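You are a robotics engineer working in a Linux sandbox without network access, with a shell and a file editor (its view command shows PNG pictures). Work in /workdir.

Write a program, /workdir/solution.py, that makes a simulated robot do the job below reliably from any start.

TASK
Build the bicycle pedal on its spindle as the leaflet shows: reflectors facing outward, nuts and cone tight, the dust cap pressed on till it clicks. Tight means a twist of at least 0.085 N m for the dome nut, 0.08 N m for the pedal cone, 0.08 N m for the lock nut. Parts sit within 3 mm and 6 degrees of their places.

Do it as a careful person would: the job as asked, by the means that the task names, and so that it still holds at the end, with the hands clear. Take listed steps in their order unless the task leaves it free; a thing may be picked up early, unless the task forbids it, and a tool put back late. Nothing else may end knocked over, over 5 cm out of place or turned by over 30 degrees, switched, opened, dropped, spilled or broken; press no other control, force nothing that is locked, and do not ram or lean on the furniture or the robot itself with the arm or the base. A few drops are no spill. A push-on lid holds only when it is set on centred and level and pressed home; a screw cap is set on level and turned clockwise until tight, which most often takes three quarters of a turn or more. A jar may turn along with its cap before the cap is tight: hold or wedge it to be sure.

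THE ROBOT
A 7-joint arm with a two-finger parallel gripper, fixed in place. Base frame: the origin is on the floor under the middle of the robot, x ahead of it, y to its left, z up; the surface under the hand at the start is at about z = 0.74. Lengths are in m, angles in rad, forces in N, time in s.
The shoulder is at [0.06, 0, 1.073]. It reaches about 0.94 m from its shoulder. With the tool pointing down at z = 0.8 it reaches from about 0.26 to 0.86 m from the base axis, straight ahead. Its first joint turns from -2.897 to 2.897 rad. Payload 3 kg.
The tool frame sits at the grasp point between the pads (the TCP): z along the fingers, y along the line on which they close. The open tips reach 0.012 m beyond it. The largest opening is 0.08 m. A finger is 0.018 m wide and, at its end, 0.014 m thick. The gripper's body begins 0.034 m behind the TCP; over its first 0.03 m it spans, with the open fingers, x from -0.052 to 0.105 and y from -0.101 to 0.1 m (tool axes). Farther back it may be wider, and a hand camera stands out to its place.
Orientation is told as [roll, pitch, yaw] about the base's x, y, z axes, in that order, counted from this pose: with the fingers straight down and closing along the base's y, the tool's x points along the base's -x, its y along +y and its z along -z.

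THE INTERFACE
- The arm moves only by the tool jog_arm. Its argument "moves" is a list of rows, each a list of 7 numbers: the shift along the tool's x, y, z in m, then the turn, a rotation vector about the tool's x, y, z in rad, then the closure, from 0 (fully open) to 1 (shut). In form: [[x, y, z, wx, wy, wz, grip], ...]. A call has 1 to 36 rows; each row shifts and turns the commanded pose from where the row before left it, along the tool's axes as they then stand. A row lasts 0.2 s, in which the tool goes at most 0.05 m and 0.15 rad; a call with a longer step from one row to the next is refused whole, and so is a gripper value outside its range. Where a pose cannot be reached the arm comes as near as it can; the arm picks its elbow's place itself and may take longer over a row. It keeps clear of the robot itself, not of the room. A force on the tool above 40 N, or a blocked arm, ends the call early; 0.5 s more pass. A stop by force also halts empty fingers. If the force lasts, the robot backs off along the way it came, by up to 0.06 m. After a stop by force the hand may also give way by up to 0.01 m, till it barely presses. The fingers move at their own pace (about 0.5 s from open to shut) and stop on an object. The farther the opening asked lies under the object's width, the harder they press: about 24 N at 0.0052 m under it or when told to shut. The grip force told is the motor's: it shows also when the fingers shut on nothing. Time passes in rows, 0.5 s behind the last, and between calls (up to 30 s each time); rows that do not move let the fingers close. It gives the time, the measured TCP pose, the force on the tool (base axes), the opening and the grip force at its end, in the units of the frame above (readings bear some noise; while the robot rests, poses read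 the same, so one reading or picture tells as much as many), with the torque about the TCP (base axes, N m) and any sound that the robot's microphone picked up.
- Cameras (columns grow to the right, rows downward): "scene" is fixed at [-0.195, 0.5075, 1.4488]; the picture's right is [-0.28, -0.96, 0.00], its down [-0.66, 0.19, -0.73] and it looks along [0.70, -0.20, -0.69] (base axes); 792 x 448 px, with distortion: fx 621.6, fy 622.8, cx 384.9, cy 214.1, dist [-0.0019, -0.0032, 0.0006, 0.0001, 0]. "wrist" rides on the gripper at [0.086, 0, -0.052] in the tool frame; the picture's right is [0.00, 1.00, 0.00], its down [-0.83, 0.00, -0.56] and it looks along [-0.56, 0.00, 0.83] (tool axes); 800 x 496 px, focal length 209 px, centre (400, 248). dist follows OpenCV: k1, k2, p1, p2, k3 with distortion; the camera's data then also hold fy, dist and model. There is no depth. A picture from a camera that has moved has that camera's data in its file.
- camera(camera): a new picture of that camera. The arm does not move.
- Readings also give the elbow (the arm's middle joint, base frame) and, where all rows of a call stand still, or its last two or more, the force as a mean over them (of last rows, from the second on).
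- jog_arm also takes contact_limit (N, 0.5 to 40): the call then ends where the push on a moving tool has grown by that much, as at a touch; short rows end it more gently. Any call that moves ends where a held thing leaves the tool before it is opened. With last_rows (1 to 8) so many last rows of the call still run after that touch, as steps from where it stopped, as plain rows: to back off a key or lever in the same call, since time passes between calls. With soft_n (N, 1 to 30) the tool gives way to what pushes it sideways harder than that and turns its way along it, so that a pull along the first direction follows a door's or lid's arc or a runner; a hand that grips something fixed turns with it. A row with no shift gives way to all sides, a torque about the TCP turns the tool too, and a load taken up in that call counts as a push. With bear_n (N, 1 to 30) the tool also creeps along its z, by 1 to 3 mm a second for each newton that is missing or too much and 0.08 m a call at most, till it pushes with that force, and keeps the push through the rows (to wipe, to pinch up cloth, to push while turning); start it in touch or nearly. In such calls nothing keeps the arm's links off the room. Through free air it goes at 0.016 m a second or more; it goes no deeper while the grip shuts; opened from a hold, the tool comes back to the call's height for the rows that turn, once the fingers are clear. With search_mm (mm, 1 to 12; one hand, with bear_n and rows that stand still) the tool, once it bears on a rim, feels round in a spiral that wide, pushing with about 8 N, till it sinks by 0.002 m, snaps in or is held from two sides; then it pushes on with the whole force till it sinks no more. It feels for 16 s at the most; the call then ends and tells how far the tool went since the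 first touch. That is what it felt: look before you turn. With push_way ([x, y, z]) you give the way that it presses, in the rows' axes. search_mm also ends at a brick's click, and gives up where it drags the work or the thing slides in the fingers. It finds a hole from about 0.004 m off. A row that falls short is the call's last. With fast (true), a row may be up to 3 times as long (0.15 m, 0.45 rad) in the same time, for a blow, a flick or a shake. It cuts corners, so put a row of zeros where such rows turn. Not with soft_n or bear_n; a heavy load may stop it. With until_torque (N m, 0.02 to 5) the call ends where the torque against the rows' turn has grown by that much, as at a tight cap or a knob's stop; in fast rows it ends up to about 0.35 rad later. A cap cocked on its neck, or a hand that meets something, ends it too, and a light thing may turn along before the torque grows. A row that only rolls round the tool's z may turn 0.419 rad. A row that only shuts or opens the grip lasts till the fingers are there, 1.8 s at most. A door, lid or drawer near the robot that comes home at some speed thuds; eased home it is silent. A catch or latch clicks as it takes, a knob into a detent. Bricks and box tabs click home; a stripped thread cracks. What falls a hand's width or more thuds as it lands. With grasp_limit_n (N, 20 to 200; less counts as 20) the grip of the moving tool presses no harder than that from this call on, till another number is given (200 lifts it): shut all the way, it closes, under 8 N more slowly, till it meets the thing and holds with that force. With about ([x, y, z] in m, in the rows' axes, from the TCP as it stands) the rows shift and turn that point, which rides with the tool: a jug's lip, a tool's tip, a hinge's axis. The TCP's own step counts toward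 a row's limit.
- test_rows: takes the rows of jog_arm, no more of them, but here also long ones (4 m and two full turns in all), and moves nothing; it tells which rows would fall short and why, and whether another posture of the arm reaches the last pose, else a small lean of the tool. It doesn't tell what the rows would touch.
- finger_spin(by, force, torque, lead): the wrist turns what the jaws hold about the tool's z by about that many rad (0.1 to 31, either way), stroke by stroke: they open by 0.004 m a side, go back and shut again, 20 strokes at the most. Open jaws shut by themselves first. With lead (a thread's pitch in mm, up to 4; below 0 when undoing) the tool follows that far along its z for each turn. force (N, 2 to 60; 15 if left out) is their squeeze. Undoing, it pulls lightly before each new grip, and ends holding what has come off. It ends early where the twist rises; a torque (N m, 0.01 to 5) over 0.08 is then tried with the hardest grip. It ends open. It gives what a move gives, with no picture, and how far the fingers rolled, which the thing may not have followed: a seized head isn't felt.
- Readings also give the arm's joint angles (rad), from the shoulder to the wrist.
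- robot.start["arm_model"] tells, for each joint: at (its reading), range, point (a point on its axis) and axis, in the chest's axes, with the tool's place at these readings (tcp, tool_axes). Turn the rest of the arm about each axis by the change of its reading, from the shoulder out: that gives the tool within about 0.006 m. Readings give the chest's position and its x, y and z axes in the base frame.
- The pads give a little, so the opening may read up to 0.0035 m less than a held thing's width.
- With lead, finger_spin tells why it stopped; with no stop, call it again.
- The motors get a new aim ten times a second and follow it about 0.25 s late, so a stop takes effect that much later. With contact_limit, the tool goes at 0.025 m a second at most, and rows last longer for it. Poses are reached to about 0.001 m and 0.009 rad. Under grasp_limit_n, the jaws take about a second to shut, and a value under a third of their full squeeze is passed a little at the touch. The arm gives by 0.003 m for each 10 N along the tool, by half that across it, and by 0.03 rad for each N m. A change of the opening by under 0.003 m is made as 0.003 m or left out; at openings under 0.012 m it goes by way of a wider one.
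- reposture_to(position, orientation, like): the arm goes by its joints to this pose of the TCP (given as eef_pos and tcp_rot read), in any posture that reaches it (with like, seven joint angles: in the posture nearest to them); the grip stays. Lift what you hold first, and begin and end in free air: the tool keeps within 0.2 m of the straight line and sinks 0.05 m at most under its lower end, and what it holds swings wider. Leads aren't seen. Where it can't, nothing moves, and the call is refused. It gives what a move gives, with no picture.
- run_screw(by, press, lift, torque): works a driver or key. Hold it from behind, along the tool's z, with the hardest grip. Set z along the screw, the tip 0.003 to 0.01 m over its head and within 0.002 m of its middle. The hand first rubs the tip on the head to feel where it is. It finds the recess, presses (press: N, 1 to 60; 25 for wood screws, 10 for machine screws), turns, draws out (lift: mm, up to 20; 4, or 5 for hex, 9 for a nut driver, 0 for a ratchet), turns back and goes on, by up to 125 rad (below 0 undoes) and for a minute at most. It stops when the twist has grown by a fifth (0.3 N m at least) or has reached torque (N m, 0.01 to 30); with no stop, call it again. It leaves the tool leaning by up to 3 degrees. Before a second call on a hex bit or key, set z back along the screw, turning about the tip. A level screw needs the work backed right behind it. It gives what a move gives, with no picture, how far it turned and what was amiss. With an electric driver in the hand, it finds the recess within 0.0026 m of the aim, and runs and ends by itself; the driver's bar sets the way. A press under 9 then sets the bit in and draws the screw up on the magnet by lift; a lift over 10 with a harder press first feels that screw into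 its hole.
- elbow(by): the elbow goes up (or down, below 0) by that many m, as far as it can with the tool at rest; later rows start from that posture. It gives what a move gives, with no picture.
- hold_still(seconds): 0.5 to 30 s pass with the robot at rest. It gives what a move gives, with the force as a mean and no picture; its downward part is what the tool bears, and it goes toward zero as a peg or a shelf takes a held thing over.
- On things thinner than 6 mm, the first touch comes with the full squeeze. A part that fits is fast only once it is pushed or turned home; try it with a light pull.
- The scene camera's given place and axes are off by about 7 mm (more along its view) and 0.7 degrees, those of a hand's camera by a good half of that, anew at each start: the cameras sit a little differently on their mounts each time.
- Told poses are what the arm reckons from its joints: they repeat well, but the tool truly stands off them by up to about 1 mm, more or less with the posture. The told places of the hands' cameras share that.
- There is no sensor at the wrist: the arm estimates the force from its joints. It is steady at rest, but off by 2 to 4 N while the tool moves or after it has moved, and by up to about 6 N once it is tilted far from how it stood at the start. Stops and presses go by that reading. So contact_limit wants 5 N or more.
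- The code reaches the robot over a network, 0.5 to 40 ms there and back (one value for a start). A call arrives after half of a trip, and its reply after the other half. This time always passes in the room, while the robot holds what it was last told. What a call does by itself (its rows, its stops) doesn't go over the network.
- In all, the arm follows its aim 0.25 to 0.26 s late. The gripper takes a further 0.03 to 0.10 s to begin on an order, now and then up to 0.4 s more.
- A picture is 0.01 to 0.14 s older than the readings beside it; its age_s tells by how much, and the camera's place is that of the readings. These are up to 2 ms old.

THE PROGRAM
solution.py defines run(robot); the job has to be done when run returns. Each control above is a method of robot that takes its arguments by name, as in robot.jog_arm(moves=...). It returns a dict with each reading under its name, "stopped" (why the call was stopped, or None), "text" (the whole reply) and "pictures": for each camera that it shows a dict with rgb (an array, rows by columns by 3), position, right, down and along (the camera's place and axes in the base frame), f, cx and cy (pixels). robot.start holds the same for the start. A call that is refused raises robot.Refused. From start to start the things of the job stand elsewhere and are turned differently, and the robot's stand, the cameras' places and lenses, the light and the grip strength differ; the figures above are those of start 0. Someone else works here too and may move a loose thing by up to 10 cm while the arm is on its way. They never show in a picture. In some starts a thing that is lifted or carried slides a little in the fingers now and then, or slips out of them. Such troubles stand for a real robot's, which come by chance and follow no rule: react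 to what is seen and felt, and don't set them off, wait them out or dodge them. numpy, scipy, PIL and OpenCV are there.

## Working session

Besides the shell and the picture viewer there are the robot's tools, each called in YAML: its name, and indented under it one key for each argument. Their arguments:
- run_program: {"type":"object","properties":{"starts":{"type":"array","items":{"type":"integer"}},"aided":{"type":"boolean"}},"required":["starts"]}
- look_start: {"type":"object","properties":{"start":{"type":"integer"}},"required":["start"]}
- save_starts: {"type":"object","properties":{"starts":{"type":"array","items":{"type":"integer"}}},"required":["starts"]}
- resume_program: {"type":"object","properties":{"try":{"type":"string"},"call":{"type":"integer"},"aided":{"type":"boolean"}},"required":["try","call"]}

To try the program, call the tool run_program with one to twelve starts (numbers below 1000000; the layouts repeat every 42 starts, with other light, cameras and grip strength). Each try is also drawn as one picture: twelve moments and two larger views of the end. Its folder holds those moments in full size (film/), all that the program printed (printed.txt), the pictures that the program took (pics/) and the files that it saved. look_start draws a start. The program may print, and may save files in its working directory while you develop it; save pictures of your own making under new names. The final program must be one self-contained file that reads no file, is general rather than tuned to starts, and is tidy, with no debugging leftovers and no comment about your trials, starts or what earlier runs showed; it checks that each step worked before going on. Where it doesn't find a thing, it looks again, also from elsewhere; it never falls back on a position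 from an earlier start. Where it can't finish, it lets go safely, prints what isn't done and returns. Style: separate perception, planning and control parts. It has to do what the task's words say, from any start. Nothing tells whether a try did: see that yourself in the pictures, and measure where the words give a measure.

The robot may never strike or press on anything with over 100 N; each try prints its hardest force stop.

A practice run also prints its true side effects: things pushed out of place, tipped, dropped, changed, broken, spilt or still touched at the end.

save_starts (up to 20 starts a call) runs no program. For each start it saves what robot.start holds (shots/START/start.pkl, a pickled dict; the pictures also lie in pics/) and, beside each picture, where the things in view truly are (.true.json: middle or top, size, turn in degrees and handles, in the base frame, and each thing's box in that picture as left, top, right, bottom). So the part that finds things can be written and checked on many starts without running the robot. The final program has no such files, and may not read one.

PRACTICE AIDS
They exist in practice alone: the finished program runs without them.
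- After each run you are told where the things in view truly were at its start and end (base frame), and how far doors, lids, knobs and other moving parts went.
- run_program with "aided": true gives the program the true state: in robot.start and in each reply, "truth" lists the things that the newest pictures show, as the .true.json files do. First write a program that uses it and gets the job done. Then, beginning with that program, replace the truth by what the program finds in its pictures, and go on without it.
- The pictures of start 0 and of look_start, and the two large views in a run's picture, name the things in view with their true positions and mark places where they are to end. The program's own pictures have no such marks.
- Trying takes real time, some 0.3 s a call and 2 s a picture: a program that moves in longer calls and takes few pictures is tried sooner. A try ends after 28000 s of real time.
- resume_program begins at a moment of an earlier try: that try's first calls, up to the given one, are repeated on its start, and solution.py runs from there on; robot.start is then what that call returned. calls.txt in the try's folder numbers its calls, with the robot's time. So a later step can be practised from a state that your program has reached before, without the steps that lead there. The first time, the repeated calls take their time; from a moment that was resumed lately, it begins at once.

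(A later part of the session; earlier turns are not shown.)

```bash
cd /workdir && ls && wc -l src/*.py && cat mkfinal.sh mk.sh && cat src/e_arm.py
```

```text
__pycache__
body.py
dev.py
exp8.py
explib.py
geo.py
lg.sh
log.txt
mk.sh
mkfinal.sh
mont.py
pics
runs
shots
solution.py
src
src_032
src_033
src_034
src_035
src_036
src_037
src_042
src_043
src_045
src_046
src_048
src_050
src_051
src_053
src_054
src_tmp
start0
sv.py
tmp
vw.py
   355 src/a_geometry.py
   100 src/a_kit.py
   181 src/b_fitting.py
   523 src/c_search.py
   456 src/d_planning.py
   177 src/e_arm.py
   451 src/f_workshop.py
   363 src/g_job.py
  2606 total
cat src/*.py | grep -v '#D$' > solution.py
python3 - <<'P'
import ast,re,builtins
s=open('/workdir/solution.py').read(); t=ast.parse(s)
used={n.id for n in ast.walk(t) if isinstance(n,ast.Name) and isinstance(n.ctx,ast.Load)}|{n.attr for n in ast.walk(t) if isinstance(n,ast.Attribute) and isinstance(n.ctx,ast.Load)}
defs={n.name for n in ast.walk(t) if isinstance(n,(ast.FunctionDef,ast.ClassDef))}|{n.id for n in ast.walk(t) if isinstance(n,ast.Name) and isinstance(n.ctx,ast.Store)}|{(a.asname or a.name) for n in ast.walk(t) if isinstance(n,(ast.Import,ast.ImportFrom)) for a in n.names}
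args={a.arg for n in ast.walk(t) if isinstance(n,ast.arguments) for a in n.args+n.kwonlyargs+[x for x in (n.vararg,n.kwarg) if x]}|{n.name for n in ast.walk(t) if isinstance(n,ast.ExceptHandler)}
print('unused',sorted(defs-used)); print('undefined',sorted({n.id for n in ast.walk(t) if isinstance(n,ast.Name) and isinstance(n.ctx,ast.Load)}-defs-args-set(dir(builtins))))
L=s.split('\n'); print(len(L),'lines; long:',[(i+1,len(l)) for i,l in enumerate(L) if len(l)>120])
P
cat src/*.py dev.py > solution.py


# ======================================================================================
# Control
# ======================================================================================

class Unfinished(Exception):
    """The job cannot be finished."""


class Setback(Exception):
    """A step went wrong in a way that another attempt may mend."""


class NoGrasp(Setback):
    """The hand cannot get at a part in the way that is needed."""


class Dropped(Setback):
    def __str__(self):
        return "the part has left the fingers"


class Arm:
    """Moves the hand to poses in the base frame, keeping track of the pose last commanded."""

    def __init__(self, robot):
        self.robot, self.reading = robot, robot.start
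        self.mount, self.clarity = CAMERA_MOUNT, 1.0
        self.closure = float(np.clip(1 - self.gap / OPEN, 0, 1)) if self.reading["grasp_force"] < 5 else 1.0
        self.offset = np.zeros(3)
        self.aim = self.measured

    @property
    def gap(self):
        return 1000 * self.reading["finger_gap"]

    @property
    def force(self):
        return np.array(self.reading["wrist_force"])

    @property
    def measured(self):
        """The tool's pose by the last reading, shifted into the frame in which the hand camera is told."""
        axes = Rotation.from_euler("xyz", self.reading["tcp_rot"]).as_matrix() @ POINTING_DOWN[:3, :3]
        return make_pose(axes, 1000 * np.array(self.reading["eef_pos"]) + self.offset)

    def call(self, control, **arguments):
        try:
            return getattr(self.robot, control)(**arguments)
        except self.robot.Refused as refusal:
            raise Setback(f"the robot refused a call: {refusal}") from refusal

    def look(self):
        view = View(self.call("camera", camera="wrist")["pictures"]["wrist"], self.mount, self.gap, self.clarity)
        change = 0.8 * (view.tool - self.measured)[:3, 3]
        self.offset = self.offset + change
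        self.aim = shift(*change) @ self.aim
        return view

    def rows_to(self, goals, stride, sweep):
        """Rows that lead straight from goal to goal, and the commanded pose after each."""
        rows, poses = [], [self.aim]
        for goal in goals:
            start = poses[-1]
            count = path_length(start, goal, stride, sweep)
            for share in np.arange(1, count + 1) / count:
                step = inv(poses[-1]) @ between(start, goal, share)
                slide, swing = step[:3, 3].round(1), rotvec(step).round(3)
                rows.append([*map(float, slide / 1000), *map(float, swing), self.closure])
                poses.append(poses[-1] @ shift(*slide) @ turn(*swing))
        return rows, poses

    def can_reach(self, *goals):
        rows = self.rows_to(goals, 200, 0.6)[0]
        with suppress(Setback):
            return "every row is in reach" in self.call("test_rows", moves=rows[:36])["text"]
        return False

    def raise_elbow(self):
        """The elbow drifts aside as the arm works, while the plans count on its being up."""
        way = wrist_of(self.aim) - SHOULDER
        aside = (1000 * np.array(self.reading["elbow"]) - SHOULDER) @ [-way[1], way[0], 0] / norm(way[:2])
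        if abs(aside) > 60:
            self.reading = self.call("elbow", by=0.2)
            note('  elbow %.0f -> %.0f' % (aside, (1000 * np.array(self.reading["elbow"]) - SHOULDER) @ [-way[1], way[0], 0] / norm(way[:2])), (self.measured - self.aim)[:3, 3].round(1))  #D

    def move(self, *goals, stride=40.0, sweep=0.14, sync=True, **limits):
        """Returns whether the hand came to the last goal without a stop."""
        rows, poses = self.rows_to(goals, stride, sweep)
        for first in range(0, len(rows), 36):
            self.reading = self.call("jog_arm", moves=rows[first:first + 36], **limits)
            stop = self.reading["stopped"]
            if stop:
                self.aim = self.stop_pose(poses[first:first + 37]) if "row's line" in stop else self.measured
                if "left the tool" in stop:
                    raise Dropped
                return False
        self.aim = poses[-1]
        slack = (self.measured - self.aim)[:3, 3]
        self.aim = shift(*(0.3 * slack * (sync and norm(slack) < 1.5))) @ self.aim
        return True

    def stop_pose(self, poses):
        """After a touch, the commanded pose is that point of the rows' path which lies nearest to the tool."""
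        measured, options = self.measured, []
        for start, end in zip(poses, poses[1:]):
            way, rest = (np.r_[step[:3, 3], 100 * rotvec(step)] for step in (inv(start) @ end, inv(start) @ measured))
            share = np.clip(way @ rest / max(way @ way, 1e-9), 0, 1)
            options.append((norm(rest - share * way), between(start, end, share)))
        miss, pose = min(options, key=lambda option: option[0])
        return pose if miss < 3 else measured

    def go(self, *goals, **options):
        """Moves through free air, and makes sure of having arrived."""
        for _ in range(3):
            if not self.move(*goals, goals[-1], **options):
                raise Setback(f"the arm was stopped: {self.reading['stopped']}")
            miss = inv(self.aim) @ self.measured
            if norm(miss[:3, 3]) < 1.6 and norm(rotvec(miss)) < 0.013:
                return
            self.aim, goals = self.measured, goals[-1:]
        if norm(miss[:3, 3]) > 4:
            raise Setback("the arm does not reach its goal")

    def reach_down(self, goal):
        """Lowers the open hand round a part, gently."""
        for _ in range(2):
            if self.move(goal, goal, goal, stride=4, contact_limit=9):
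                break
        if norm((self.measured - goal)[:3, 3]) > 2.5:
            raise Setback("the hand does not come down to the part")

    def press(self, goal, most):
        """Pushes straight down at a pose, ever harder up to that many N, and eases off. Returns whether it clicked."""
        unloaded, aside = self.force, np.zeros(2)
        for depth in np.arange(0, 33, 1.5):
            tool = shift(*aside, -depth) @ goal
            free = self.move(tool, tool, stride=1.5, sync=False)
            note('  pressed', self.reading.get('heard'), self.force, (self.measured - goal)[:3, 3].round(1))  #D
            clicked = "snap" in self.reading.get("heard", "")
            if clicked or not free or self.force[2] > most or (self.measured - goal)[2, 3] < -3:
                break
            if self.force[2] > 10:      # the arm gives unevenly, which would make the push slant
                aside += 0.12 * (self.force - unloaded)[:2]
        self.move(shift(z=(self.measured - goal)[2, 3]) @ goal, stride=3, sync=False)
        return clicked

    def jaws(self, gap):
        self.closure = float(np.clip(1 - gap / OPEN, 0, 1))
        self.reading = self.call("jog_arm", moves=[[0.0] * 6 + [self.closure]])

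    def roll(self, angle):
        self.move(self.aim @ turn(z=angle), self.aim @ turn(z=angle))

    def strokes(self, count, angle, start):
        """Turns a nut clockwise stroke by stroke, beginning and ending with open jaws at the pose start."""
        def rows(roll, closure):
            return [[0.0] * 6 + [closure]] + [[0.0] * 5 + [roll / 3, closure]] * 3 + [[0.0] * 6 + [closure]]

        for first in range(0, count, 3):
            stroke = rows(angle, 1.0) + rows(-angle, self.closure)
            self.reading = self.call("jog_arm", moves=stroke * min(3, count - first))
            if "thud" in self.reading.get("heard", ""):
                raise Setback("something has fallen")
            if self.reading["stopped"]:
                self.aim = self.measured
                self.jaws(OPEN * (1 - self.closure))
            self.go(start)

    def spin(self, start, **how):
        """A stroke of the robot's own nut turning, which ends with open jaws. Returns whether the twist was reached."""
        self.go(start)
        self.reading = self.call("finger_spin", **how)
        self.aim, self.closure = self.measured, float(np.clip(1 - self.gap / OPEN, 0, 1))
        note('  spin', how['torque'], self.reading['text'][self.reading['text'].find('fingers rolled'):][:64].replace('\n', ' '))  #D
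        return "twist at the wrist rose" in self.reading["text"]
```

```bash
cd /workdir && cat src/f_workshop.py
```

```text
# ======================================================================================
# Finding and fetching parts
# ======================================================================================

class Workshop:
    """Knows where things are, and fetches parts."""

    def __init__(self, arm):
        self.arm = arm
        self.stand = self.tray = self.leaflet = self.table = None
        self.evidence = self.background = None      # the survey's views: whole, and with the kit's parts left out
        self.other_leaflets, self.parts, self.failed_grasps = [], [], []
        self.held = self.hold = self.taken_with = None

    def fixtures(self):
        things = (STAND, self.stand), (TRAY, self.tray), *product([LEAFLET], [self.leaflet, *self.other_leaflets])
        return [(shape, pose) for shape, pose in things if pose is not None]

    def obstacles(self, *but):
        return self.fixtures() + [(part.kind.shape, part.pose) for part in self.parts
                                  if not part.lost and part not in (self.held, *but)]

    def loose_parts(self, *but):
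        return [part for part in self.parts if not (part.fitted or part.lost or part in (self.held, *but))]

    def screens(self, part):
        """The things that may hide a part from the camera."""
        at = self.arm.aim if part is self.held else part.pose
        return [(shape, pose) for shape, pose in self.obstacles(part) if norm((pose - at)[:2, 3]) < 130 + shape.radius]

    def room(self, *but):
        return Room(self.table, self.evidence, self.obstacles(*but), self.failed_grasps)

    def load(self):
        return [(self.held.kind.shape, self.hold)] if self.held else []

    def travel(self, goal):
        self.arm.go(*route(self.arm.aim, goal, self.arm.gap, self.obstacles(), self.load()))
        if self.has_dropped():
            raise Dropped
        self.arm.raise_elbow()

    def look_from(self, tool):
        self.travel(tool)
        view = self.arm.look()
        view.hand += [(shape, view.tool @ hold) for shape, hold in self.load()]
        return view

    def look_at(self, place, twists):
        """Close views of a place, one for each twist with which the arm gets there."""
        arm, views = self.arm, []
        for twist in twists:
            for tool in islice(viewpoints(place, twist, arm.gap, self.obstacles()), 4):
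                if arm.can_reach(*route(arm.aim, tool, arm.gap, self.obstacles())):
                    views.append(self.look_from(tool))
                    break
        return views

    def rise(self, height, stride=15):
        self.arm.go(drawn_in(shift(z=max(0, height - self.arm.aim[2, 3])) @ self.arm.aim, 4), stride=stride)

    # ---- Finding ----

    def first_views(self):
        """The pictures at the start, then ones from a sweep high over the tables."""
        pictures = self.arm.robot.start["pictures"]
        yield View(pictures["scene"])
        yield View(pictures["wrist"], self.arm.mount, self.arm.gap)
        first = bearing_of(self.arm.aim[:3, 3])
        for bearing in (*np.arange(first, 1.9, 0.5), *np.arange(1.5, -1.9, -0.5)):
            self.arm.go(lookout(carry(upright(*SHOULDER, bearing), [520, 0, 0])))
            yield self.arm.look()

    def find_fixtures(self):
        """Finds the tray, the stand and the leaflet; returns the views from above that showed them."""
        self.rise(LOOKOUT_Z)
        for view in self.first_views():
            work = find_work(Evidence([view]), SHOULDER, 900, 0.6)
            if work:
                tray, stand = work
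                near = np.sign(wrap(bearing_of(self.arm.aim[:3, 3]) - bearing_of(stand[:3, 3]))) or 1
                views = [self.look_from(lookout(stand[:3, 3], 130 * side)) for side in (near, -near)]
                evidence = Evidence(views)
                work = find_work(evidence, tray[:3, 3], 150, 0.8)
                if work:
                    self.tray, self.stand = work
                    self.leaflet = find_leaflet(evidence, self.stand)
                    return views
        raise Unfinished("the stand and the tray of the pedal's kit were not found")

    def beside_stand(self, side):
        place = self.stand[:3, 3] + carry(turn(z=yaw_of(self.leaflet)), [270 * side, -20, 190])
        return within_reach(place, bearing_of(place))

    def survey(self):
        """Looks at the stand from all round, which also shows how the hand camera sits, and finds the parts."""
        far = self.find_fixtures()
        side = np.sign(wrap(bearing_of(self.arm.aim[:3, 3]) - bearing_of(self.stand[:3, 3]))) or 1
        far.append(self.look_from(self.beside_stand(side)))
        place = self.stand[:3, 3] + [0, 0, 170]
        near = [self.look_from(drawn_in(tool_pose(place, bearing_of(place) + twist) @ shift(x=-15)))
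                for twist in np.radians([-100, -45, 10, 65, 120, 180])]
        far.append(self.look_from(self.beside_stand(-side)))
        self.stand, self.arm.mount, score = calibrate(refined(Evidence(near), STAND_PATTERN, self.stand), near, far)
        note('stand', ps(self.stand), 'cal %.2f' % score, (inv(CAMERA_MOUNT) @ self.arm.mount)[:3, 3].round(1))  #D
        if score < 0.6 * SHARP:
            raise Setback("the pictures of the stand do not agree")
        for view in near + far:
            view.clarity = self.arm.clarity = min(1, score / SHARP)
        self.evidence = Evidence(near + far)
        self.leaflet = refined(self.evidence, LEAFLET_PATTERN, self.leaflet)
        self.other_leaflets = other_leaflets(self.evidence, self.leaflet)
        note('others', *map(ps, self.other_leaflets))  #D
        self.tray = fit_pose(TRAY, refined(self.evidence, TRAY_PATTERN, self.tray), near + far, ON_TABLE, COARSE)
        note('tray', ps(self.tray), 'leaflet', ps(self.leaflet))  #D
        self.parts = [Part(kind, self.tray @ place, place, stowed=True) for kind, place in TRAY_PLACES]
        self.parts += [Part(kind, self.stand, lost=True) for kind in LOOSE_KINDS]
        self.table = table_top(self.evidence, self.stand[:3, 3])
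        for _ in range(2):      # the parts that are found first may hide others in some of the views
            find_parts(near + far, self.parts, self.stand[:3, 3], self.table, self.obstacles())
        self.background = Evidence(near + far, self.obstacles()[len(self.fixtures()):])

    def follow_tray(self, views):
        """Follows the tray if it has been moved, with the parts that are still in it."""
        before, self.tray = self.tray, follow_tray(self.tray, views)
        for part in self.parts:
            if part.stowed and (part.lost or self.tray is not before):
                pose, score = settle(part.kind, [self.tray @ part.place], views, self.screens(part))
                note(' tray', ps(self.tray), part.kind.name, part.lost, '%.2f' % score)  #D
                if score > SEEN or not part.lost:
                    part.pose, part.lost = pose if score > SEEN else self.tray @ part.place, False

    def check_neighbours(self, views, place):
        """A falling part may knock others. Returns the loose parts round a place that are no longer where they were."""
        near = [part for part in self.loose_parts() if not part.stowed and norm(part.pose[:2, 3] - place[:2]) < 130]
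        for part in near:
            pose, score = settle(part.kind, [part.pose], views, self.screens(part))
            note(' neighbour', part.kind.name, 'moved %.1f %.2f' % (norm((pose - part.pose)[:3, 3]), score))  #D
            part.pose, part.lost = pose if score > SEEN else part.pose, 0 < score <= SEEN
        return [part for part in near if part.lost]

    def leads(self, part, views, centre, radius):
        """Places where the colour of a lost part shows anew, and the evidence for them."""
        steel = part.kind.colour == "steel"     # which does not show against the end plate
        evidence = Evidence(views, [thing for thing in self.obstacles()[2:] if steel or not is_ground(*thing)])
        ground = self.room().ground(grid(centre, radius, 3))
        return fresh_patches(evidence, self.background, part.kind, ground, self.table), evidence

    def sighting(self, part, views, place):
        """The pose that a lost part most likely has, near a place or back in the tray, and the merit of that."""
        seeds, evidence = self.leads(part, views, place, 130)
        options = list(stray_sightings(evidence, self.background, part.kind, seeds[:8], self.table, self.obstacles()))
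        if part.place is not None:
            options.append(stowed_sighting(part, self.tray, views, self.obstacles()))
        return best_of(options)

    def tours(self):
        """Ever more views for the search: none, two from high up, then those of two rounds lower down."""
        around = carry(upright(*self.stand[:3, 3], yaw_of(self.leaflet)),
                       [[0, -170, 0], [-220, -170, 0], [-220, 40, 0], [220, 40, 0], [220, -170, 0]])
        yield []
        yield [self.look_from(lookout(self.stand[:3, 3], 130 * side)) for side in SIDES]
        for places, twist in ((around, 0.3), (around[::-1], 2.4)):
            yield [view for place in places for view in self.look_at(place, [twist])]

    def locate(self, part):
        """Searches for a lost part: where it was last known, then ever farther afield. Returns whether it is found."""
        views, knocked, best = [], [], (None, 0.0)
        for index, tour in enumerate(self.tours()):
            views += tour
            visited, twists = [], np.array([0, 1.6, pi]) - 0.35 * index
            places = list(self.leads(part, views, self.stand[:3, 3], 480)[0][:4]) if tour else [part.pose[:3, 3]]
            while places and best[1] < CERTAIN:
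                place = on_table(places.pop(0))
                if any(norm(place - other) < 60 for other in visited):
                    continue
                visited.append(place)
                views += self.look_at(place, twists) or [self.look_from(lookout(place))]
                self.follow_tray(views[-3:])
                if not part.lost:
                    return True
                knocked += [(other, views[-3:]) for other in self.check_neighbours(views[-3:], place)]
                pose, merit = self.sighting(part, views[-3:], place)
                note(' SIGHTING', part.kind.name, place.round(), pose is not None and ps(pose), '%.2f' % merit)  #D
                middle = on_table(carry(pose, part.kind.shape.middle)) if merit > LIKELY else place
                if all(norm(middle - other) >= 60 for other in visited):
                    places.insert(0, middle)
                else:
                    best = best_of([best, (pose, merit)])
            if best[1] > (CONVINCING if tour else CERTAIN):
                break
        else:
            find_parts(views, [part], self.stand[:3, 3], self.table, self.obstacles())
        self.accept(part, *best)
        for other, near in knocked:
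            self.accept(other, *self.sighting(other, near, other.pose[:3, 3]))
        return not part.lost

    def accept(self, part, pose, merit):
        if part.lost and merit > LIKELY:
            part.pose, part.lost = pose, False
            part.stowed = part.place is not None and norm((pose - self.tray @ part.place)[:3, 3]) < 3
            note(' accept', part.kind.name, ps(pose), '%.2f' % merit)  #D

    def confirm(self, part, views):
        """Checks that a part is where it was thought to be, and takes its pose anew.

        A faint match counts for more each time that a search has led back to the same spot.
        """
        guesses = [part.pose] if part.stowed else lookalikes(part.kind, part.pose)
        pose, score = settle(part.kind, guesses, views, self.screens(part))
        note(' confirm', part.kind.name, ps(pose), 'moved %.1f' % norm((pose - part.pose)[:3, 3]), '%.2f' % score)  #D
        doubts = sum(norm(place - part.pose[:3, 3]) < 8 for place in part.missed_at)
        if score < SEEN * max(0.5, 1 - 0.15 * doubts):
            part.lost, part.missed_at = True, (*part.missed_at, part.pose[:3, 3])
            raise Setback(f"the {part.kind.name} is not where it was")
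        part.pose = pose

    # ---- Fetching ----

    def pick(self, part, plan):
        """Takes a part with the grasp that plan() gives, planning anew if the part turns out to rest otherwise."""
        def as_expected(distance, angle):
            change = inv(expected) @ part.pose
            return norm(change[:3, 3]) < distance and norm(rotvec(change)) < angle

        arm, views = self.arm, []
        for distance in (1.5, 3, 5, 5):
            grasp, expected = plan(), part.pose
            if (not views or norm(rotvec(inv(arm.aim) @ grasp.tool)) > 0.3 or norm((arm.aim - grasp.tool)[:2, 3]) > 25
                    or abs(arm.gap - grasp.gap) > 3):
                self.rise(TABLE_Z + 110)
                arm.jaws(grasp.gap)
                views.append(self.look_from(drawn_in(shift(z=max(45, TABLE_Z + 110 - grasp.tool[2, 3])) @ grasp.tool)))
                self.confirm(part, views)
            if as_expected(distance, distance / 30):
                arm.go(drawn_in(shift(z=26) @ part.pose @ inv(expected) @ grasp.tool, 4))
                views.append(arm.look())
                self.confirm(part, views)
                if as_expected(distance + 3, 0.2):
                    tool = part.pose @ inv(expected) @ grasp.tool
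                    return self.grip(part, replace(grasp, tool=shift(z=max(0, (grasp.tool - tool)[2, 3])) @ tool))
        raise Setback(f"the pictures of the {part.kind.name} do not agree")

    def grip(self, part, grasp):
        """Lowers the open hand from over a part, closes it, looks how it holds the part, and lifts that."""
        arm, kind = self.arm, part.kind
        self.failed_grasps.append(grasp.tool)
        arm.reach_down(grasp.tool)
        arm.jaws(0)
        if not max(0.7 * min(kind.width, grasp.width) - 1, 1) < arm.gap < grasp.width + 3:
            part.lost = True
            raise Setback(f"the jaws closed to {arm.gap:.1f} mm on the {kind.name}")
        self.failed_grasps = []
        view = arm.look()
        tag(kind.name + ' gripped')  #D
        self.hold = hold_at_rest(kind, part.pose, view, self.screens(part))
        self.held, self.taken_with, part.stowed = part, Grasp(view.tool, arm.gap), False
        note(' took', kind.name, 'gap %.1f' % arm.gap, 'lean %.0f twist %.0f' % (np.degrees(lean_of(arm.aim[2, :3])), np.degrees(twist_of(arm.aim))), 'hold', ps(POINTING_DOWN @ self.hold))  #D
        for tool in way_out(arm.aim, arm.gap, self.obstacles(), self.load()):
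            note(' WAY OUT', (tool - arm.aim)[:3, 3].round())  #D
            arm.move(tool, stride=4, contact_limit=9)
        self.rise(arm.aim[2, 3] + 25)

    def has_dropped(self):
        return self.held and self.arm.gap < 0.4 * self.taken_with.width

    def check_hold(self):
        """Looks at how the part hangs in the fingers."""
        if self.has_dropped():
            raise Dropped
        self.hold = hold_in_flight(self.held.kind, self.hold, self.arm.look(), self.screens(self.held))

    def release(self, opening=10):
        part, self.held = self.held, None
        part.pose = self.arm.measured @ self.hold
        self.arm.jaws(self.arm.gap + opening)

    def landing(self, part, hold, width, spots, *via):
        """The best pose in which the arm can set a part down, coming by way of some others; or None."""
        room, start = self.room(part), (self.arm.aim, *via)[-1]
        for _, tool in islice(landings(part, hold, width, spots, room), 12):
            way = route(start, drawn_in(shift(z=15) @ tool, 4), width, room.obstacles, [(part.kind.shape, hold)])
            if self.arm.can_reach(*via, *way, tool):
                return tool
        return None

    def put_down(self):
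        """Leaves the held part on the table, upright or one step nearer to that; failing this, where it was taken."""
        arm, part = self.arm, self.held
        tool = self.landing(part, self.hold, arm.gap, self.room().free_spots(part.pose[:3, 3]))
        tool = self.taken_with.tool if tool is None else tool
        self.travel(drawn_in(shift(z=15) @ tool, 4))
        for _ in range(2):
            arm.move(shift(z=-0.5) @ tool, stride=1.5, contact_limit=6)
        self.release()
        self.rise(TABLE_Z + 120)
        note(' put down', part.kind.name, ps(part.pose), 'lean %.0f' % np.degrees(lean_of(arm.aim[2, :3])))  #D
        if tool is self.taken_with.tool:
            return
        if tilt_of(part.pose) < part.kind.steadiness + 0.1:
            part.pose = upright(*on_table(part.pose[:3, 3]), yaw_of(part.pose))
            part.lost = part.kind is REFLECTOR_KIND     # it topples easily, which a single view does not show
        else:
            flat = laid_flat(part.kind, part.pose, ())
            part.pose, part.lost = flat, norm(rotvec(inv(flat) @ part.pose)) > 0.4

    def bring_closer(self, part, others=rescuing_grasps):
        """Moves a part to a free spot within easy reach."""
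        def plan():
            spots = self.room(part).free_spots(part.pose[:3, 3])
            for grasp in islice(moving_grasps(part, spots, self.room(part), others), 25):
                way = route(self.arm.aim, drawn_in(shift(z=60) @ grasp.tool), grasp.gap, self.obstacles())
                if self.arm.can_reach(*way, grasp.tool) and self.landing(
                        part, inv(grasp.tool) @ part.pose, grasp.width, spots, *way) is not None:
                    return grasp
            raise NoGrasp(f"there is no way to take the {part.kind.name}")

        self.pick(part, plan)
        self.put_down()

    def make_room(self, part):
        """Moves aside the loose part that is most in the way of taking another."""
        loose = self.loose_parts(part)
        room, things = self.room(part, *loose), [(other.kind.shape, other.pose) for other in loose]
        grasp = next(moving_grasps(part, room.free_spots(part.pose[:3, 3]), room), None)
        gaps = clearances(grasp.tool, grasp.gap, things)[1:] if grasp else ()
        if min(gaps, default=np.inf) > 10:
            raise NoGrasp(f"there is no way to take the {part.kind.name}")
        note(' MAKE ROOM', loose[gaps.argmin()].kind.name, gaps.min())  #D
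        self.bring_closer(loose[gaps.argmin()])

    def rake(self, part):
        """Pushes a part that is beyond the hand's reach along the table, with a tread as the rake."""
        def plan():
            for grasp in fitting_grasps(tread, self.room(tread)):
                if any(raking_strokes(part, inv(grasp.tool) @ tread.pose, self.room(part, tread))):
                    return grasp
            raise NoGrasp(f"the {part.kind.name} is out of reach")

        arm = self.arm
        treads = [other for other in self.loose_parts(part) if other.kind is TREAD_KIND]
        if not treads:
            raise NoGrasp(f"the {part.kind.name} is out of reach")
        tread = min(treads, key=lambda tread: norm(tread.pose[:2, 3]))
        self.pick(tread, plan)
        for start, end in islice(raking_strokes(part, self.hold, self.room(part)), 1):
            note(' RAKE', ps(start), ps(end))  #D
            self.travel(drawn_in(shift(z=30) @ start, 4))
            self.check_hold()
            arm.reach_down(start)
            part.pose, part.lost = shift(*(end - start)[:3, 3]) @ part.pose, True
            arm.move(end, stride=4, contact_limit=9)
            self.rise(arm.aim[2, 3] + 40)
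        self.put_down()

    def drag(self, part):
        """Draws a part out of a corner, with a fingertip bearing on it."""
        arm = self.arm
        for above, start, end in islice(dragging_strokes(part, self.room(part)), 12):
            if arm.can_reach(*route(arm.aim, above, OPEN, self.obstacles()), start, end):
                note(' DRAG', ps(start), (end - start)[:3, 3].round())  #D
                self.rise(TABLE_Z + 110)
                arm.jaws(OPEN)
                self.travel(above)
                part.lost, self.failed_grasps = True, [start]
                arm.move(shift(z=4) @ start, stride=4, contact_limit=9)
                arm.move(shift(z=-4) @ start, shift(z=-4) @ start, stride=1.5, contact_limit=6)
                start, way = shift(z=-1.5) @ arm.aim, shift(*(end - start)[:3, 3])
                arm.move(start, start, sync=False)
                arm.move(way @ start, way @ start, stride=3, contact_limit=15)
                part.pose = way @ part.pose
                return self.rise(arm.aim[2, 3] + 40)
        raise NoGrasp(f"there is no way to take the {part.kind.name}")

    def make_accessible(self, part):
        """Does something about a part that cannot be taken for fitting as it rests."""
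        remedies = self.bring_closer, self.make_room, self.rake, partial(self.bring_closer, others=searched_grasps)
        for remedy in (self.drag, *remedies) if len(self.failed_grasps) > 2 else (*remedies, self.drag):
            with suppress(NoGrasp):
                return remedy(part)
        raise NoGrasp(f"there is no way to take the {part.kind.name}")

    def fetch(self, part):
        """Ends with the part in the fingers, in a hold that suits its fitting."""
        def plan():
            grasp = next(fitting_grasps(part, self.room(part)), None)
            if grasp is None or len(self.failed_grasps) > 2:
                raise NoGrasp(f"the {part.kind.name} cannot be taken as it rests")
            return grasp

        if self.held:
            self.put_down()
        for _ in range(7):
            if part.lost and not self.locate(part):
                raise Unfinished(f"the {part.kind.name} is nowhere to be seen")
            try:
                return self.pick(part, plan)
            except NoGrasp:
                self.make_accessible(part)
        raise Setback(f"the {part.kind.name} does not come to rest upright")

    def clear_the_way(self):
        """Brings closer those parts that are out of reach, or that the growing pedal would hem in."""
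        def attempt(part):
            if self.held:
                self.put_down()
            room = Room(self.table, self.evidence, [*self.fixtures(), (WHOLE_PEDAL, self.stand)])
            with suppress(NoGrasp):
                for _ in range(4):
                    if (not part.lost or self.locate(part)) and not any(fitting_grasps(part, room)):
                        self.make_accessible(part)

        for part in self.parts:
            if part.place is None:
                self.persist(lambda: attempt(part))

    # ---- Mending ----

    def persist(self, action, attempts=10):
        """Repeats an action until it goes through, drawing the hand back after each setback."""
        for _ in range(attempts):
            try:
                return action()
            except Setback as setback:
                print(f"Setback: {setback}.")
                note('SETBACK', setback, self.arm.aim[:3, 3].round())  #D
                self.draw_back()
        raise Unfinished("there were too many setbacks")

    def draw_back(self):
        """Lifts the hand clear, slowly in case it has caught on something, and takes note of a dropped part."""
        for _ in range(2):
            with suppress(Setback):
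                if self.has_dropped():
                    self.held.pose, self.held.lost, self.held = self.arm.measured @ self.hold, True, None
                if not self.held and self.arm.closure == 1:
                    self.arm.jaws(self.arm.gap + 10)
                return self.rise(max(TABLE_Z + 170, self.arm.aim[2, 3] + 20), stride=6)

    def withdraw(self):
        """Leaves what the hand holds on the table, and lifts the hand clear of everything."""
        def attempt():
            if self.held:
                self.put_down()
            self.rise(LOOKOUT_Z)

        with suppress(Exception):
            self.persist(attempt, 3)
```

```bash
cd /workdir && cat src/g_job.py | sed -n 250,363p; cat runs/054_start1097/log.txt | cut -c1-420 | head -40; cat dev.py
```

```text
        """
        error = yaw_of(self.offset(step))
        play = wrap(yaw_of(self.frame.pose) - yaw_of(self.shop.stand), pi) + np.sign(error) * 0.04
        goal = self.frame.pose @ turn(z=-play) @ step.seat @ turn(z=-np.sign(error) * lag)
        grip = min((tool_pose((16, 0, 61.5), heading) for heading in ALONG),
                   key=lambda grip: (not reachable(goal @ grip, 0), twist_cost(goal @ grip)))
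        start = self.seat_of(step) @ turn(z=error) @ grip
        self.approach(start, 44)
        self.arm.reach_down(start)
        self.arm.jaws(0)
        self.arm.move(goal @ grip, goal @ grip, sweep=0.03, sync=False)
        self.arm.jaws(36)

    def mend(self, step):
        """Works on a part that is on the pedal, but not home."""
        shop, kind = self.shop, step.kind
        rise = self.offset(step)[2, 3]
        note(' MEND', step.name, '%.1f' % rise)  #D
        if step.pitch:
            start = self.hand_at(step, (0, 0, TIP + 2.3))
            self.approach(start, kind.width + 8)
            self.arm.reach_down(start)
            if rise < 1:    # the twist of a nut that is tight already does not rise, so it is eased first
                self.arm.roll(STROKE)
                self.arm.strokes(3, -STROKE, self.arm.aim)
            self.screw_down(step, min(rise, step.stop))
            step.fast |= rise < 1 and step.attempts > 2     # not even the hardest grip moves it
        elif kind is REFLECTOR_KIND or kind is CAP_KIND and (step.fast or step.attempts % 4):
            top = self.hand_at(step, (4 * (kind is REFLECTOR_KIND), 0, kind.shape.skeleton[:, 2].max() + TIP))
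            self.approach(shift(z=rise) @ top, 0)
            self.arm.go(shift(z=rise + 8) @ top)
            clicked = self.arm.press(top, 30 + 2 * step.attempts if kind is CAP_KIND else 6)
            step.fast |= clicked or rise < 0.6      # a cap that is home already does not click again
        else:
            tool = step.part.pose @ inv(self.seat_of(step)) @ self.hand_at(step, (0, 0, kind.grip_height))
            self.approach(tool, kind.width + 12)
            shop.grip(step.part, Grasp(tool, kind.width))
            self.fit(step)

    def attempt(self, step):
        """Takes a step up from whatever state the last attempt has left, and checks the outcome."""
        shop = self.shop
        step.attempts += 1
        on_pedal = step.attempts > 1 and self.review(step)
        if not (on_pedal and self.is_home(step)):
            if on_pedal:
                self.mend(step)
            else:
                shop.fetch(step.part)
                self.fit(step)
            shop.rise(TABLE_Z + 172)
            if not (self.review(step) and self.is_home(step)):
                raise Setback(f"the {step.name} is not in its place")

    def straighten(self, last_chance):
        """The treads can turn on their rods while the other parts are fitted. The cap will be in the way of them."""
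        count, tolerance, lag = (4, 0.04, 0.03) if last_chance else (2, 0.17, 0.0)
        if last_chance:
            self.inspect(count)
        for _ in range(8):
            worst = max(self.treads, key=self.askew, default=None)
            if worst is None or self.askew(worst) < tolerance:
                return
            note(' SQUARE %.1f lag %.1f' % (np.degrees(self.askew(worst)), np.degrees(lag)))  #D
            side = np.sign(yaw_of(self.offset(worst)))
            self.square_up(worst, lag)
            self.inspect(count)
            lag = np.clip(lag + side * yaw_of(self.offset(worst)), 0, 0.2)

    def choose_part(self, step):
        """Of the parts that are left for a step, the nearest of those that can be taken as they rest."""
        def trouble(part):
            return part.lost, not any(fitting_grasps(part, self.shop.room(part))), norm(part.pose[:2, 3])

        parts = [part for part in self.shop.parts if part.kind is step.kind and not part.fitted]
        for part in parts:
            part.use_cost = lambda hold: max(self.best_seat(step, turn(z=slip) @ hold)[1] for slip in (-0.08, 0.08))
        return min(parts, key=trouble)

    def build(self):
        shop = self.shop
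        while self.to_do:
            step = self.to_do[0]
            note('STEP', step.name)  #D
            shop.persist(partial(self.straighten, step.kind is CAP_KIND))
            step.part = self.choose_part(step)
            inject(self, step)  #D
            shop.persist(partial(self.attempt, step))
            step.part.fitted = True
            self.done.append(self.to_do.pop(0))

    def faults(self):
        return ([f"the {step.name} is not fitted" for step in self.to_do]
                + [f"a tread stands {np.degrees(self.askew(step)):.0f} degrees askew"
                   for step in self.treads if self.askew(step) > np.radians(6)])


def run(robot):
    robot = Spy(robot)  #D
    shop = Workshop(Arm(robot))
    robot.arm = shop.arm  #D
    assembly = Assembly(shop)
    try:
        shop.persist(shop.survey, 3)
        shop.clear_the_way()
        assembly.build()
    except Exception as reason:     # whatever has gone wrong, the hand still has to let go safely
        print(f"Stopped: {reason}.")
        import traceback; note('EXC', traceback.format_exc())  #D
    finally:  #D
        dump()  #D
    shop.withdraw()
    faults = assembly.faults()
    print(f"Not done: {'; '.join(faults)}." if faults else "The pedal is built.")
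1 r1 jog_arm {'moves': 2} t1 [-154.5  356.1 1069.5] [0.0, 0.0, 0.0] F[0.0, 0.0, -0.1] M[0.0, 0.0, 0.0] g80.0/0 q0.97
2 r2 jog_arm {'moves': 13} t4 [ -83.5  426.2 1069.2] [-0.003, -0.003, 0.456] F[-0.6, -0.5, 0.6] M[0.18, -0.01, 0.04] g80.0/0 q1.12 {'out of reach, approached as far as the arm can': "row 5 (row 5: the arm would meet the robot's body; short by 0.018 m and 0.087 rad)"}
3 r3 jog_arm {'moves': 8} t6 [6.0000e-01 5.0800e+02 1.0663e+03] [0.004, -0.003, 0.997] F[-1.0, 1.7, 0.2] M[-0.26, -0.33, -0.01] g80.0/0 q1.18 {'out of reach, approached as far as the arm can': "row 5 (row 5: the arm would meet the robot's body; short by 0.021 m and 0.087 rad)"}
4 r4 jog_arm {'moves': 4} t6 [1.0000e-01 5.0780e+02 1.0664e+03] [0.004, -0.005, 0.995] F[-1.0, 1.9, 0.0] M[-0.26, -0.32, -0.03] g80.0/0 q1.18 {'out of reach, approached as far as the arm can': "row 1 (row 1: the arm would meet the robot's body; short by 0.025 m and 0.122 rad)"}
# SETBACK the arm does not reach its goal [   0.  508. 1066.]
5 r5 jog_arm {'moves': 5} t8 [5.0000e-01 5.0700e+02 1.0716e+03] [0.004, -0.005, 0.995] F[-1.0, 2.1, -1.1] M[0.0, -0.11, -0.02] g80.0/0 q1.18 {'out of reach, approached as far as the arm can': "row 2 (row 2: the arm would meet the robot's body; short by 0.005 m and 0.0 rad)"}
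6 r5 jog_arm {'moves': 4} t8 [6.0000e-01 5.0700e+02 1.0715e+03] [0.004, -0.005, 0.995] F[-1.2, 2.1, -1.2] M[-0.01, -0.12, -0.01] g80.0/0 q1.18 {'out of reach, approached as far as the arm can': "row 1 (row 1: the arm would meet the robot's body; short by 0.005 m and 0.0 rad)"}
7 r6 jog_arm {'moves': 4} t9 [6.0000e-01 5.0700e+02 1.0716e+03] [0.004, -0.005, 0.995] F[-1.2, 2.1, -1.1] M[0.01, -0.12, -0.03] g80.0/0 q1.18 {'out of reach, approached as far as the arm can': "row 1 (row 1: the arm would meet the robot's body; short by 0.005 m and 0.0 rad)"}
8 r6 jog_arm {'moves': 5} t10 [6.0000e-01 5.0700e+02 1.0716e+03] [0.004, -0.005, 0.995] F[-1.2, 2.1, -1.2] M[-0.01, -0.12, -0.03] g80.0/0 q1.18 {'out of reach, approached as far as the arm can': "row 1 (row 1: the arm would meet the robot's body; short by 0.005 m and 0.0 rad)"}
9 r7 jog_arm {'moves': 5} t10 [6.0000e-01 5.0700e+02 1.0716e+03] [0.004, -0.005, 0.995] F[-1.3, 2.2, -1.2] M[-0.01, -0.12, -0.02] g80.0/0 q1.18 {'out of reach, approached as far as the arm can': "row 1 (row 1: the arm would meet the robot's body; short by 0.005 m and 0.0 rad)"}
10 r7 jog_arm {'moves': 5} t11 [6.0000e-01 5.0700e+02 1.0716e+03] [0.004, -0.005, 0.995] F[-1.2, 2.2, -1.2] M[-0.02, -0.13, -0.03] g80.0/0 q1.18 {'out of reach, approached as far as the arm can': "row 1 (row 1: the arm would meet the robot's body; short by 0.005 m and 0.0 rad)"}
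11 r8 jog_arm {'moves': 2} t12 [6.0000e-01 5.0700e+02 1.0716e+03] [0.004, -0.005, 0.995] F[-1.2, 2.2, -1.2] M[-0.03, -0.12, -0.01] g80.0/0 q1.18
12 r9 jog_arm {'moves': 6} t13 [6.0000e-01 5.0700e+02 1.0716e+03] [0.004, -0.005, 0.995] F[-1.1, 2.1, -1.0] M[0.01, -0.14, 0.0] g80.0/0 q1.18 {'out of reach, approached as far as the arm can': "row 2 (row 2: the arm would meet the robot's body; short by 0.026 m and 0.122 rad)"}
13 r9 jog_arm {'moves': 4} t14 [6.0000e-01 5.0700e+02 1.0716e+03] [0.004, -0.005, 0.995] F[-1.1, 2.2, -1.2] M[-0.02, -0.12, -0.01] g80.0/0 q1.18 {'out of reach, approached as far as the arm can': "row 1 (row 1: the arm would meet the robot's body; short by 0.026 m and 0.122 rad)"}
14 r10 jog_arm {'moves': 4} t14 [6.0000e-01 5.0700e+02 1.0716e+03] [0.004, -0.005, 0.995] F[-1.2, 2.2, -1.2] M[-0.02, -0.12, -0.02] g80.0/0 q1.18 {'out of reach, approached as far as the arm can': "row 1 (row 1: the arm would meet the robot's body; short by 0.026 m and 0.122 rad)"}
# SETBACK the arm does not reach its goal [1.000e+00 5.070e+02 1.072e+03]
15 r10 jog_arm {'moves': 5} t15 [6.0000e-01 5.0700e+02 1.0716e+03] [0.004, -0.005, 0.995] F[-1.1, 2.2, -1.1] M[-0.01, -0.11, -0.03] g80.0/0 q1.18 {'out of reach, approached as far as the arm can': "row 1 (row 1: the arm would meet the robot's body; short by 0.005 m and 0.0 rad)"}
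16 r11 jog_arm {'moves': 5} t16 [6.0000e-01 5.0700e+02 1.0716e+03] [0.004, -0.005, 0.995] F[-1.0, 2.2, -1.2] M[-0.01, -0.11, -0.03] g80.0/0 q1.18 {'out of reach, approached as far as the arm can': "row 1 (row 1: the arm would meet the robot's body; short by 0.005 m and 0.0 rad)"}
17 r11 jog_arm {'moves': 5} t17 [6.0000e-01 5.0700e+02 1.0716e+03] [0.004, -0.005, 0.995] F[-1.1, 2.1, -1.2] M[-0.01, -0.12, -0.03] g80.0/0 q1.18 {'out of reach, approached as far as the arm can': "row 1 (row 1: the arm would meet the robot's body; short by 0.005 m and 0.0 rad)"}
18 r12 jog_arm {'moves': 5} t17 [6.0000e-01 5.0700e+02 1.0716e+03] [0.004, -0.005, 0.995] F[-1.1, 2.2, -1.3] M[-0.03, -0.12, -0.02] g80.0/0 q1.18 {'out of reach, approached as far as the arm can': "row 1 (row 1: the arm would meet the robot's body; short by 0.005 m and 0.0 rad)"}
19 r12 jog_arm {'moves': 5} t18 [6.0000e-01 5.0700e+02 1.0716e+03] [0.004, -0.005, 0.995] F[-1.1, 2.2, -1.2] M[0.0, -0.11, -0.01] g80.0/0 q1.18 {'out of reach, approached as far as the arm can': "row 1 (row 1: the arm would meet the robot's body; short by 0.005 m and 0.0 rad)"}
20 r13 jog_arm {'moves': 5} t19 [6.0000e-01 5.0700e+02 1.0716e+03] [0.004, -0.005, 0.995] F[-1.2, 2.1, -1.1] M[0.0, -0.11, 0.0] g80.0/0 q1.18 {'out of reach, approached as far as the arm can': "row 1 (row 1: the arm would meet the robot's body; short by 0.005 m and 0.0 rad)"}
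21 r13 jog_arm {'moves': 2} t20 [6.0000e-01 5.0700e+02 1.0716e+03] [0.004, -0.005, 0.995] F[-1.0, 2.1, -1.2] M[0.0, -0.09, -0.02] g80.0/0 q1.18
22 r14 jog_arm {'moves': 6} t21 [6.0000e-01 5.0700e+02 1.0716e+03] [0.004, -0.005, 0.995] F[-1.1, 2.1, -1.1] M[-0.01, -0.1, -0.01] g80.0/0 q1.18 {'out of reach, approached as far as the arm can': "row 2 (row 2: the arm would meet the robot's body; short by 0.026 m and 0.122 rad)"}
23 r15 jog_arm {'moves': 4} t22 [6.0000e-01 5.0700e+02 1.0716e+03] [0.004, -0.005, 0.995] F[-1.2, 2.0, -1.2] M[0.02, -0.11, -0.03] g80.0/0 q1.18 {'out of reach, approached as far as the arm can': "row 1 (row 1: the arm would meet the robot's body; short by 0.026 m and 0.122 rad)"}
24 r15 jog_arm {'moves': 4} t22 [6.0000e-01 5.0700e+02 1.0716e+03] [0.004, -0.005, 0.995] F[-1.0, 2.0, -1.2] M[0.02, -0.12, -0.02] g80.0/0 q1.18 {'out of reach, approached as far as the arm can': "row 1 (row 1: the arm would meet the robot's body; short by 0.026 m and 0.122 rad)"}
# SETBACK the arm does not reach its goal [1.000e+00 5.070e+02 1.072e+03]
25 r16 jog_arm {'moves': 5} t23 [6.0000e-01 5.0700e+02 1.0716e+03] [0.004, -0.005, 0.995] F[-1.1, 2.1, -1.3] M[0.01, -0.12, -0.02] g80.0/0 q1.18 {'out of reach, approached as far as the arm can': "row 1 (row 1: the arm would meet the robot's body; short by 0.005 m and 0.0 rad)"}
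26 r16 jog_arm {'moves': 5} t24 [6.0000e-01 5.0700e+02 1.0716e+03] [0.004, -0.005, 0.995] F[-1.2, 2.0, -1.2] M[0.0, -0.11, -0.03] g80.0/0 q1.18 {'out of reach, approached as far as the arm can': "row 1 (row 1: the arm would meet the robot's body; short by 0.005 m and 0.0 rad)"}
27 r17 jog_arm {'moves': 5} t24 [6.0000e-01 5.0700e+02 1.0716e+03] [0.004, -0.005, 0.995] F[-1.1, 2.0, -1.2] M[0.01, -0.11, -0.03] g80.0/0 q1.18 {'out of reach, approached as far as the arm can': "row 1 (row 1: the arm would meet the robot's body; short by 0.005 m and 0.0 rad)"}
28 r17 jog_arm {'moves': 5} t25 [6.0000e-01 5.0700e+02 1.0716e+03] [0.004, -0.005, 0.995] F[-1.1, 2.0, -1.2] M[-0.01, -0.09, 0.0] g80.0/0 q1.18 {'out of reach, approached as far as the arm can': "row 1 (row 1: the arm would meet the robot's body; short by 0.005 m and 0.0 rad)"}
29 r18 jog_arm {'moves': 5} t26 [6.0000e-01 5.0700e+02 1.0716e+03] [0.004, -0.005, 0.995] F[-1.2, 2.0, -1.1] M[0.0, -0.11, -0.02] g80.0/0 q1.18 {'out of reach, approached as far as the arm can': "row 1 (row 1: the arm would meet the robot's body; short by 0.005 m and 0.0 rad)"}
30 r18 jog_arm {'moves': 5} t27 [6.0000e-01 5.0700e+02 1.0716e+03] [0.004, -0.005, 0.995] F[-1.2, 2.1, -1.1] M[0.01, -0.1, -0.03] g80.0/0 q1.18 {'out of reach, approached as far as the arm can': "row 1 (row 1: the arm would meet the robot's body; short by 0.005 m and 0.0 rad)"}
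# EXC Traceback (most recent call last):
  File "solution.py", line 2596, in run
    shop.persist(shop.survey, 3)
    ~~~~~~~~~~~~^^^^^^^^^^^^^^^^
  File "solution.py", line 2223, in persist
    raise Unfinished("there were too many setbacks")
<run_path>.Unfinished: there were too many setbacks

# ---- development helpers ----
import pickle,time
T0=time.time()
SHOTS=[]; LOG=open('log.txt','w')
class Spy:
    def __init__(s,robot): s.r=robot; s.start=robot.start; s.Refused=robot.Refused; s.last=robot.start; s.n=0
    def __getattr__(s,name):
        def call(**kw):
            d=getattr(s.r,name)(**kw); s.n+=1
            if name=='camera':
                p=dict(d['pictures'][kw['camera']]); p['tag']=str(s.n); p['cam']=kw['camera']; p['read']={k:v for k,v in s.last.items() if k not in('pictures','truth')}; p['truth']=d.get('truth'); p['mount']=s.arm.mount; del p['rgb']; SHOTS.append(p)
                LOG.write('%d camera %s shot %d\n'%(s.n,kw['camera'],len(SHOTS)-1))
            else:
                if 'eef_pos' in d: s.last=d
                LOG.write('%d r%.0f %s %s %s\n'%(s.n,time.time()-T0,name,{k:(len(v) if k=='moves' else v) for k,v in kw.items()},brief(d)))
            LOG.flush(); return d
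        return call
def brief(d):
    if 'eef_pos' not in d: return d['text']
    x={k:v for k,v in d.items() if k not in ('stopped','text','time','eef_pos','tcp_rot','wrist_force','moment','finger_gap','grasp_force','joint angles','elbow',"joints allow a turn about the tool's z of",'chest position','chest axes','pictures','truth','mean force','arm_model')}
    return 't%.0f %s %s F%s M%s g%.1f/%.0f %s'%(d['time'],np.round(np.array(d['eef_pos'])*1000,1),d['tcp_rot'],d['wrist_force'],d['moment'],d['finger_gap']*1000,d['grasp_force'],'q%.2f '%d['joint angles'][2]+str(x).replace('; the commanded pose now lies on the row\'s line, as far along as the tool got','').replace('the force on the tool changed by as much as was asked','touch') if x else 'q%.2f'%d['joint angles'][2])
def dump(): pickle.dump(SHOTS,open('shots.pkl','wb'))
def tag(t): SHOTS[-1]['tag']=t
def ps(T): return '(%.2f %.2f %.2f yaw %.1f tilt %.1f %.1f)'%(*T[:3,3],np.degrees(yaw_of(T)),np.degrees(T[0,2]),np.degrees(T[1,2]))

def note(*a): LOG.write('# '+' '.join(map(str,a))+'\n'); LOG.flush()
D=np.radians
cv2.setNumThreads(1)
DROPS=0
STOP=99
def inject(asm,step):
    """practice only: let go of the part somewhere early on its way"""
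    shop,arm=asm.shop,asm.arm
    if len(asm.done)>=STOP: raise Unfinished('practice stop')
    rng=np.random.default_rng(int(abs(shop.stand[0,3]))*100+len(asm.done))
    if rng.random()>DROPS*(1.3 if step.kind.tall else .8)/13: return
    def travel(goal):
        if not (shop.held is step.part and norm((goal-shop.stand)[:2,3])<60): return Workshop.travel(shop,goal)
        del shop.travel
        rows,poses=arm.rows_to(route(arm.aim,goal,arm.gap,shop.obstacles(),shop.load()),40,.14)
        k=int(rng.integers(0,min(12,max(1,len(rows)-3)))); rows=[[0.]*6+[1.]]*2+rows[:k+2]
        rows=[r[:6]+[1-(arm.gap+12)/OPEN if i>=k else 1.] for i,r in enumerate(rows)]
        arm.reading=arm.call('jog_arm',moves=rows); arm.aim=arm.measured; arm.jaws(0)
        note('INJECTED',step.name,k,arm.aim[:3,3].round()); raise Dropped
    shop.travel=travel
```

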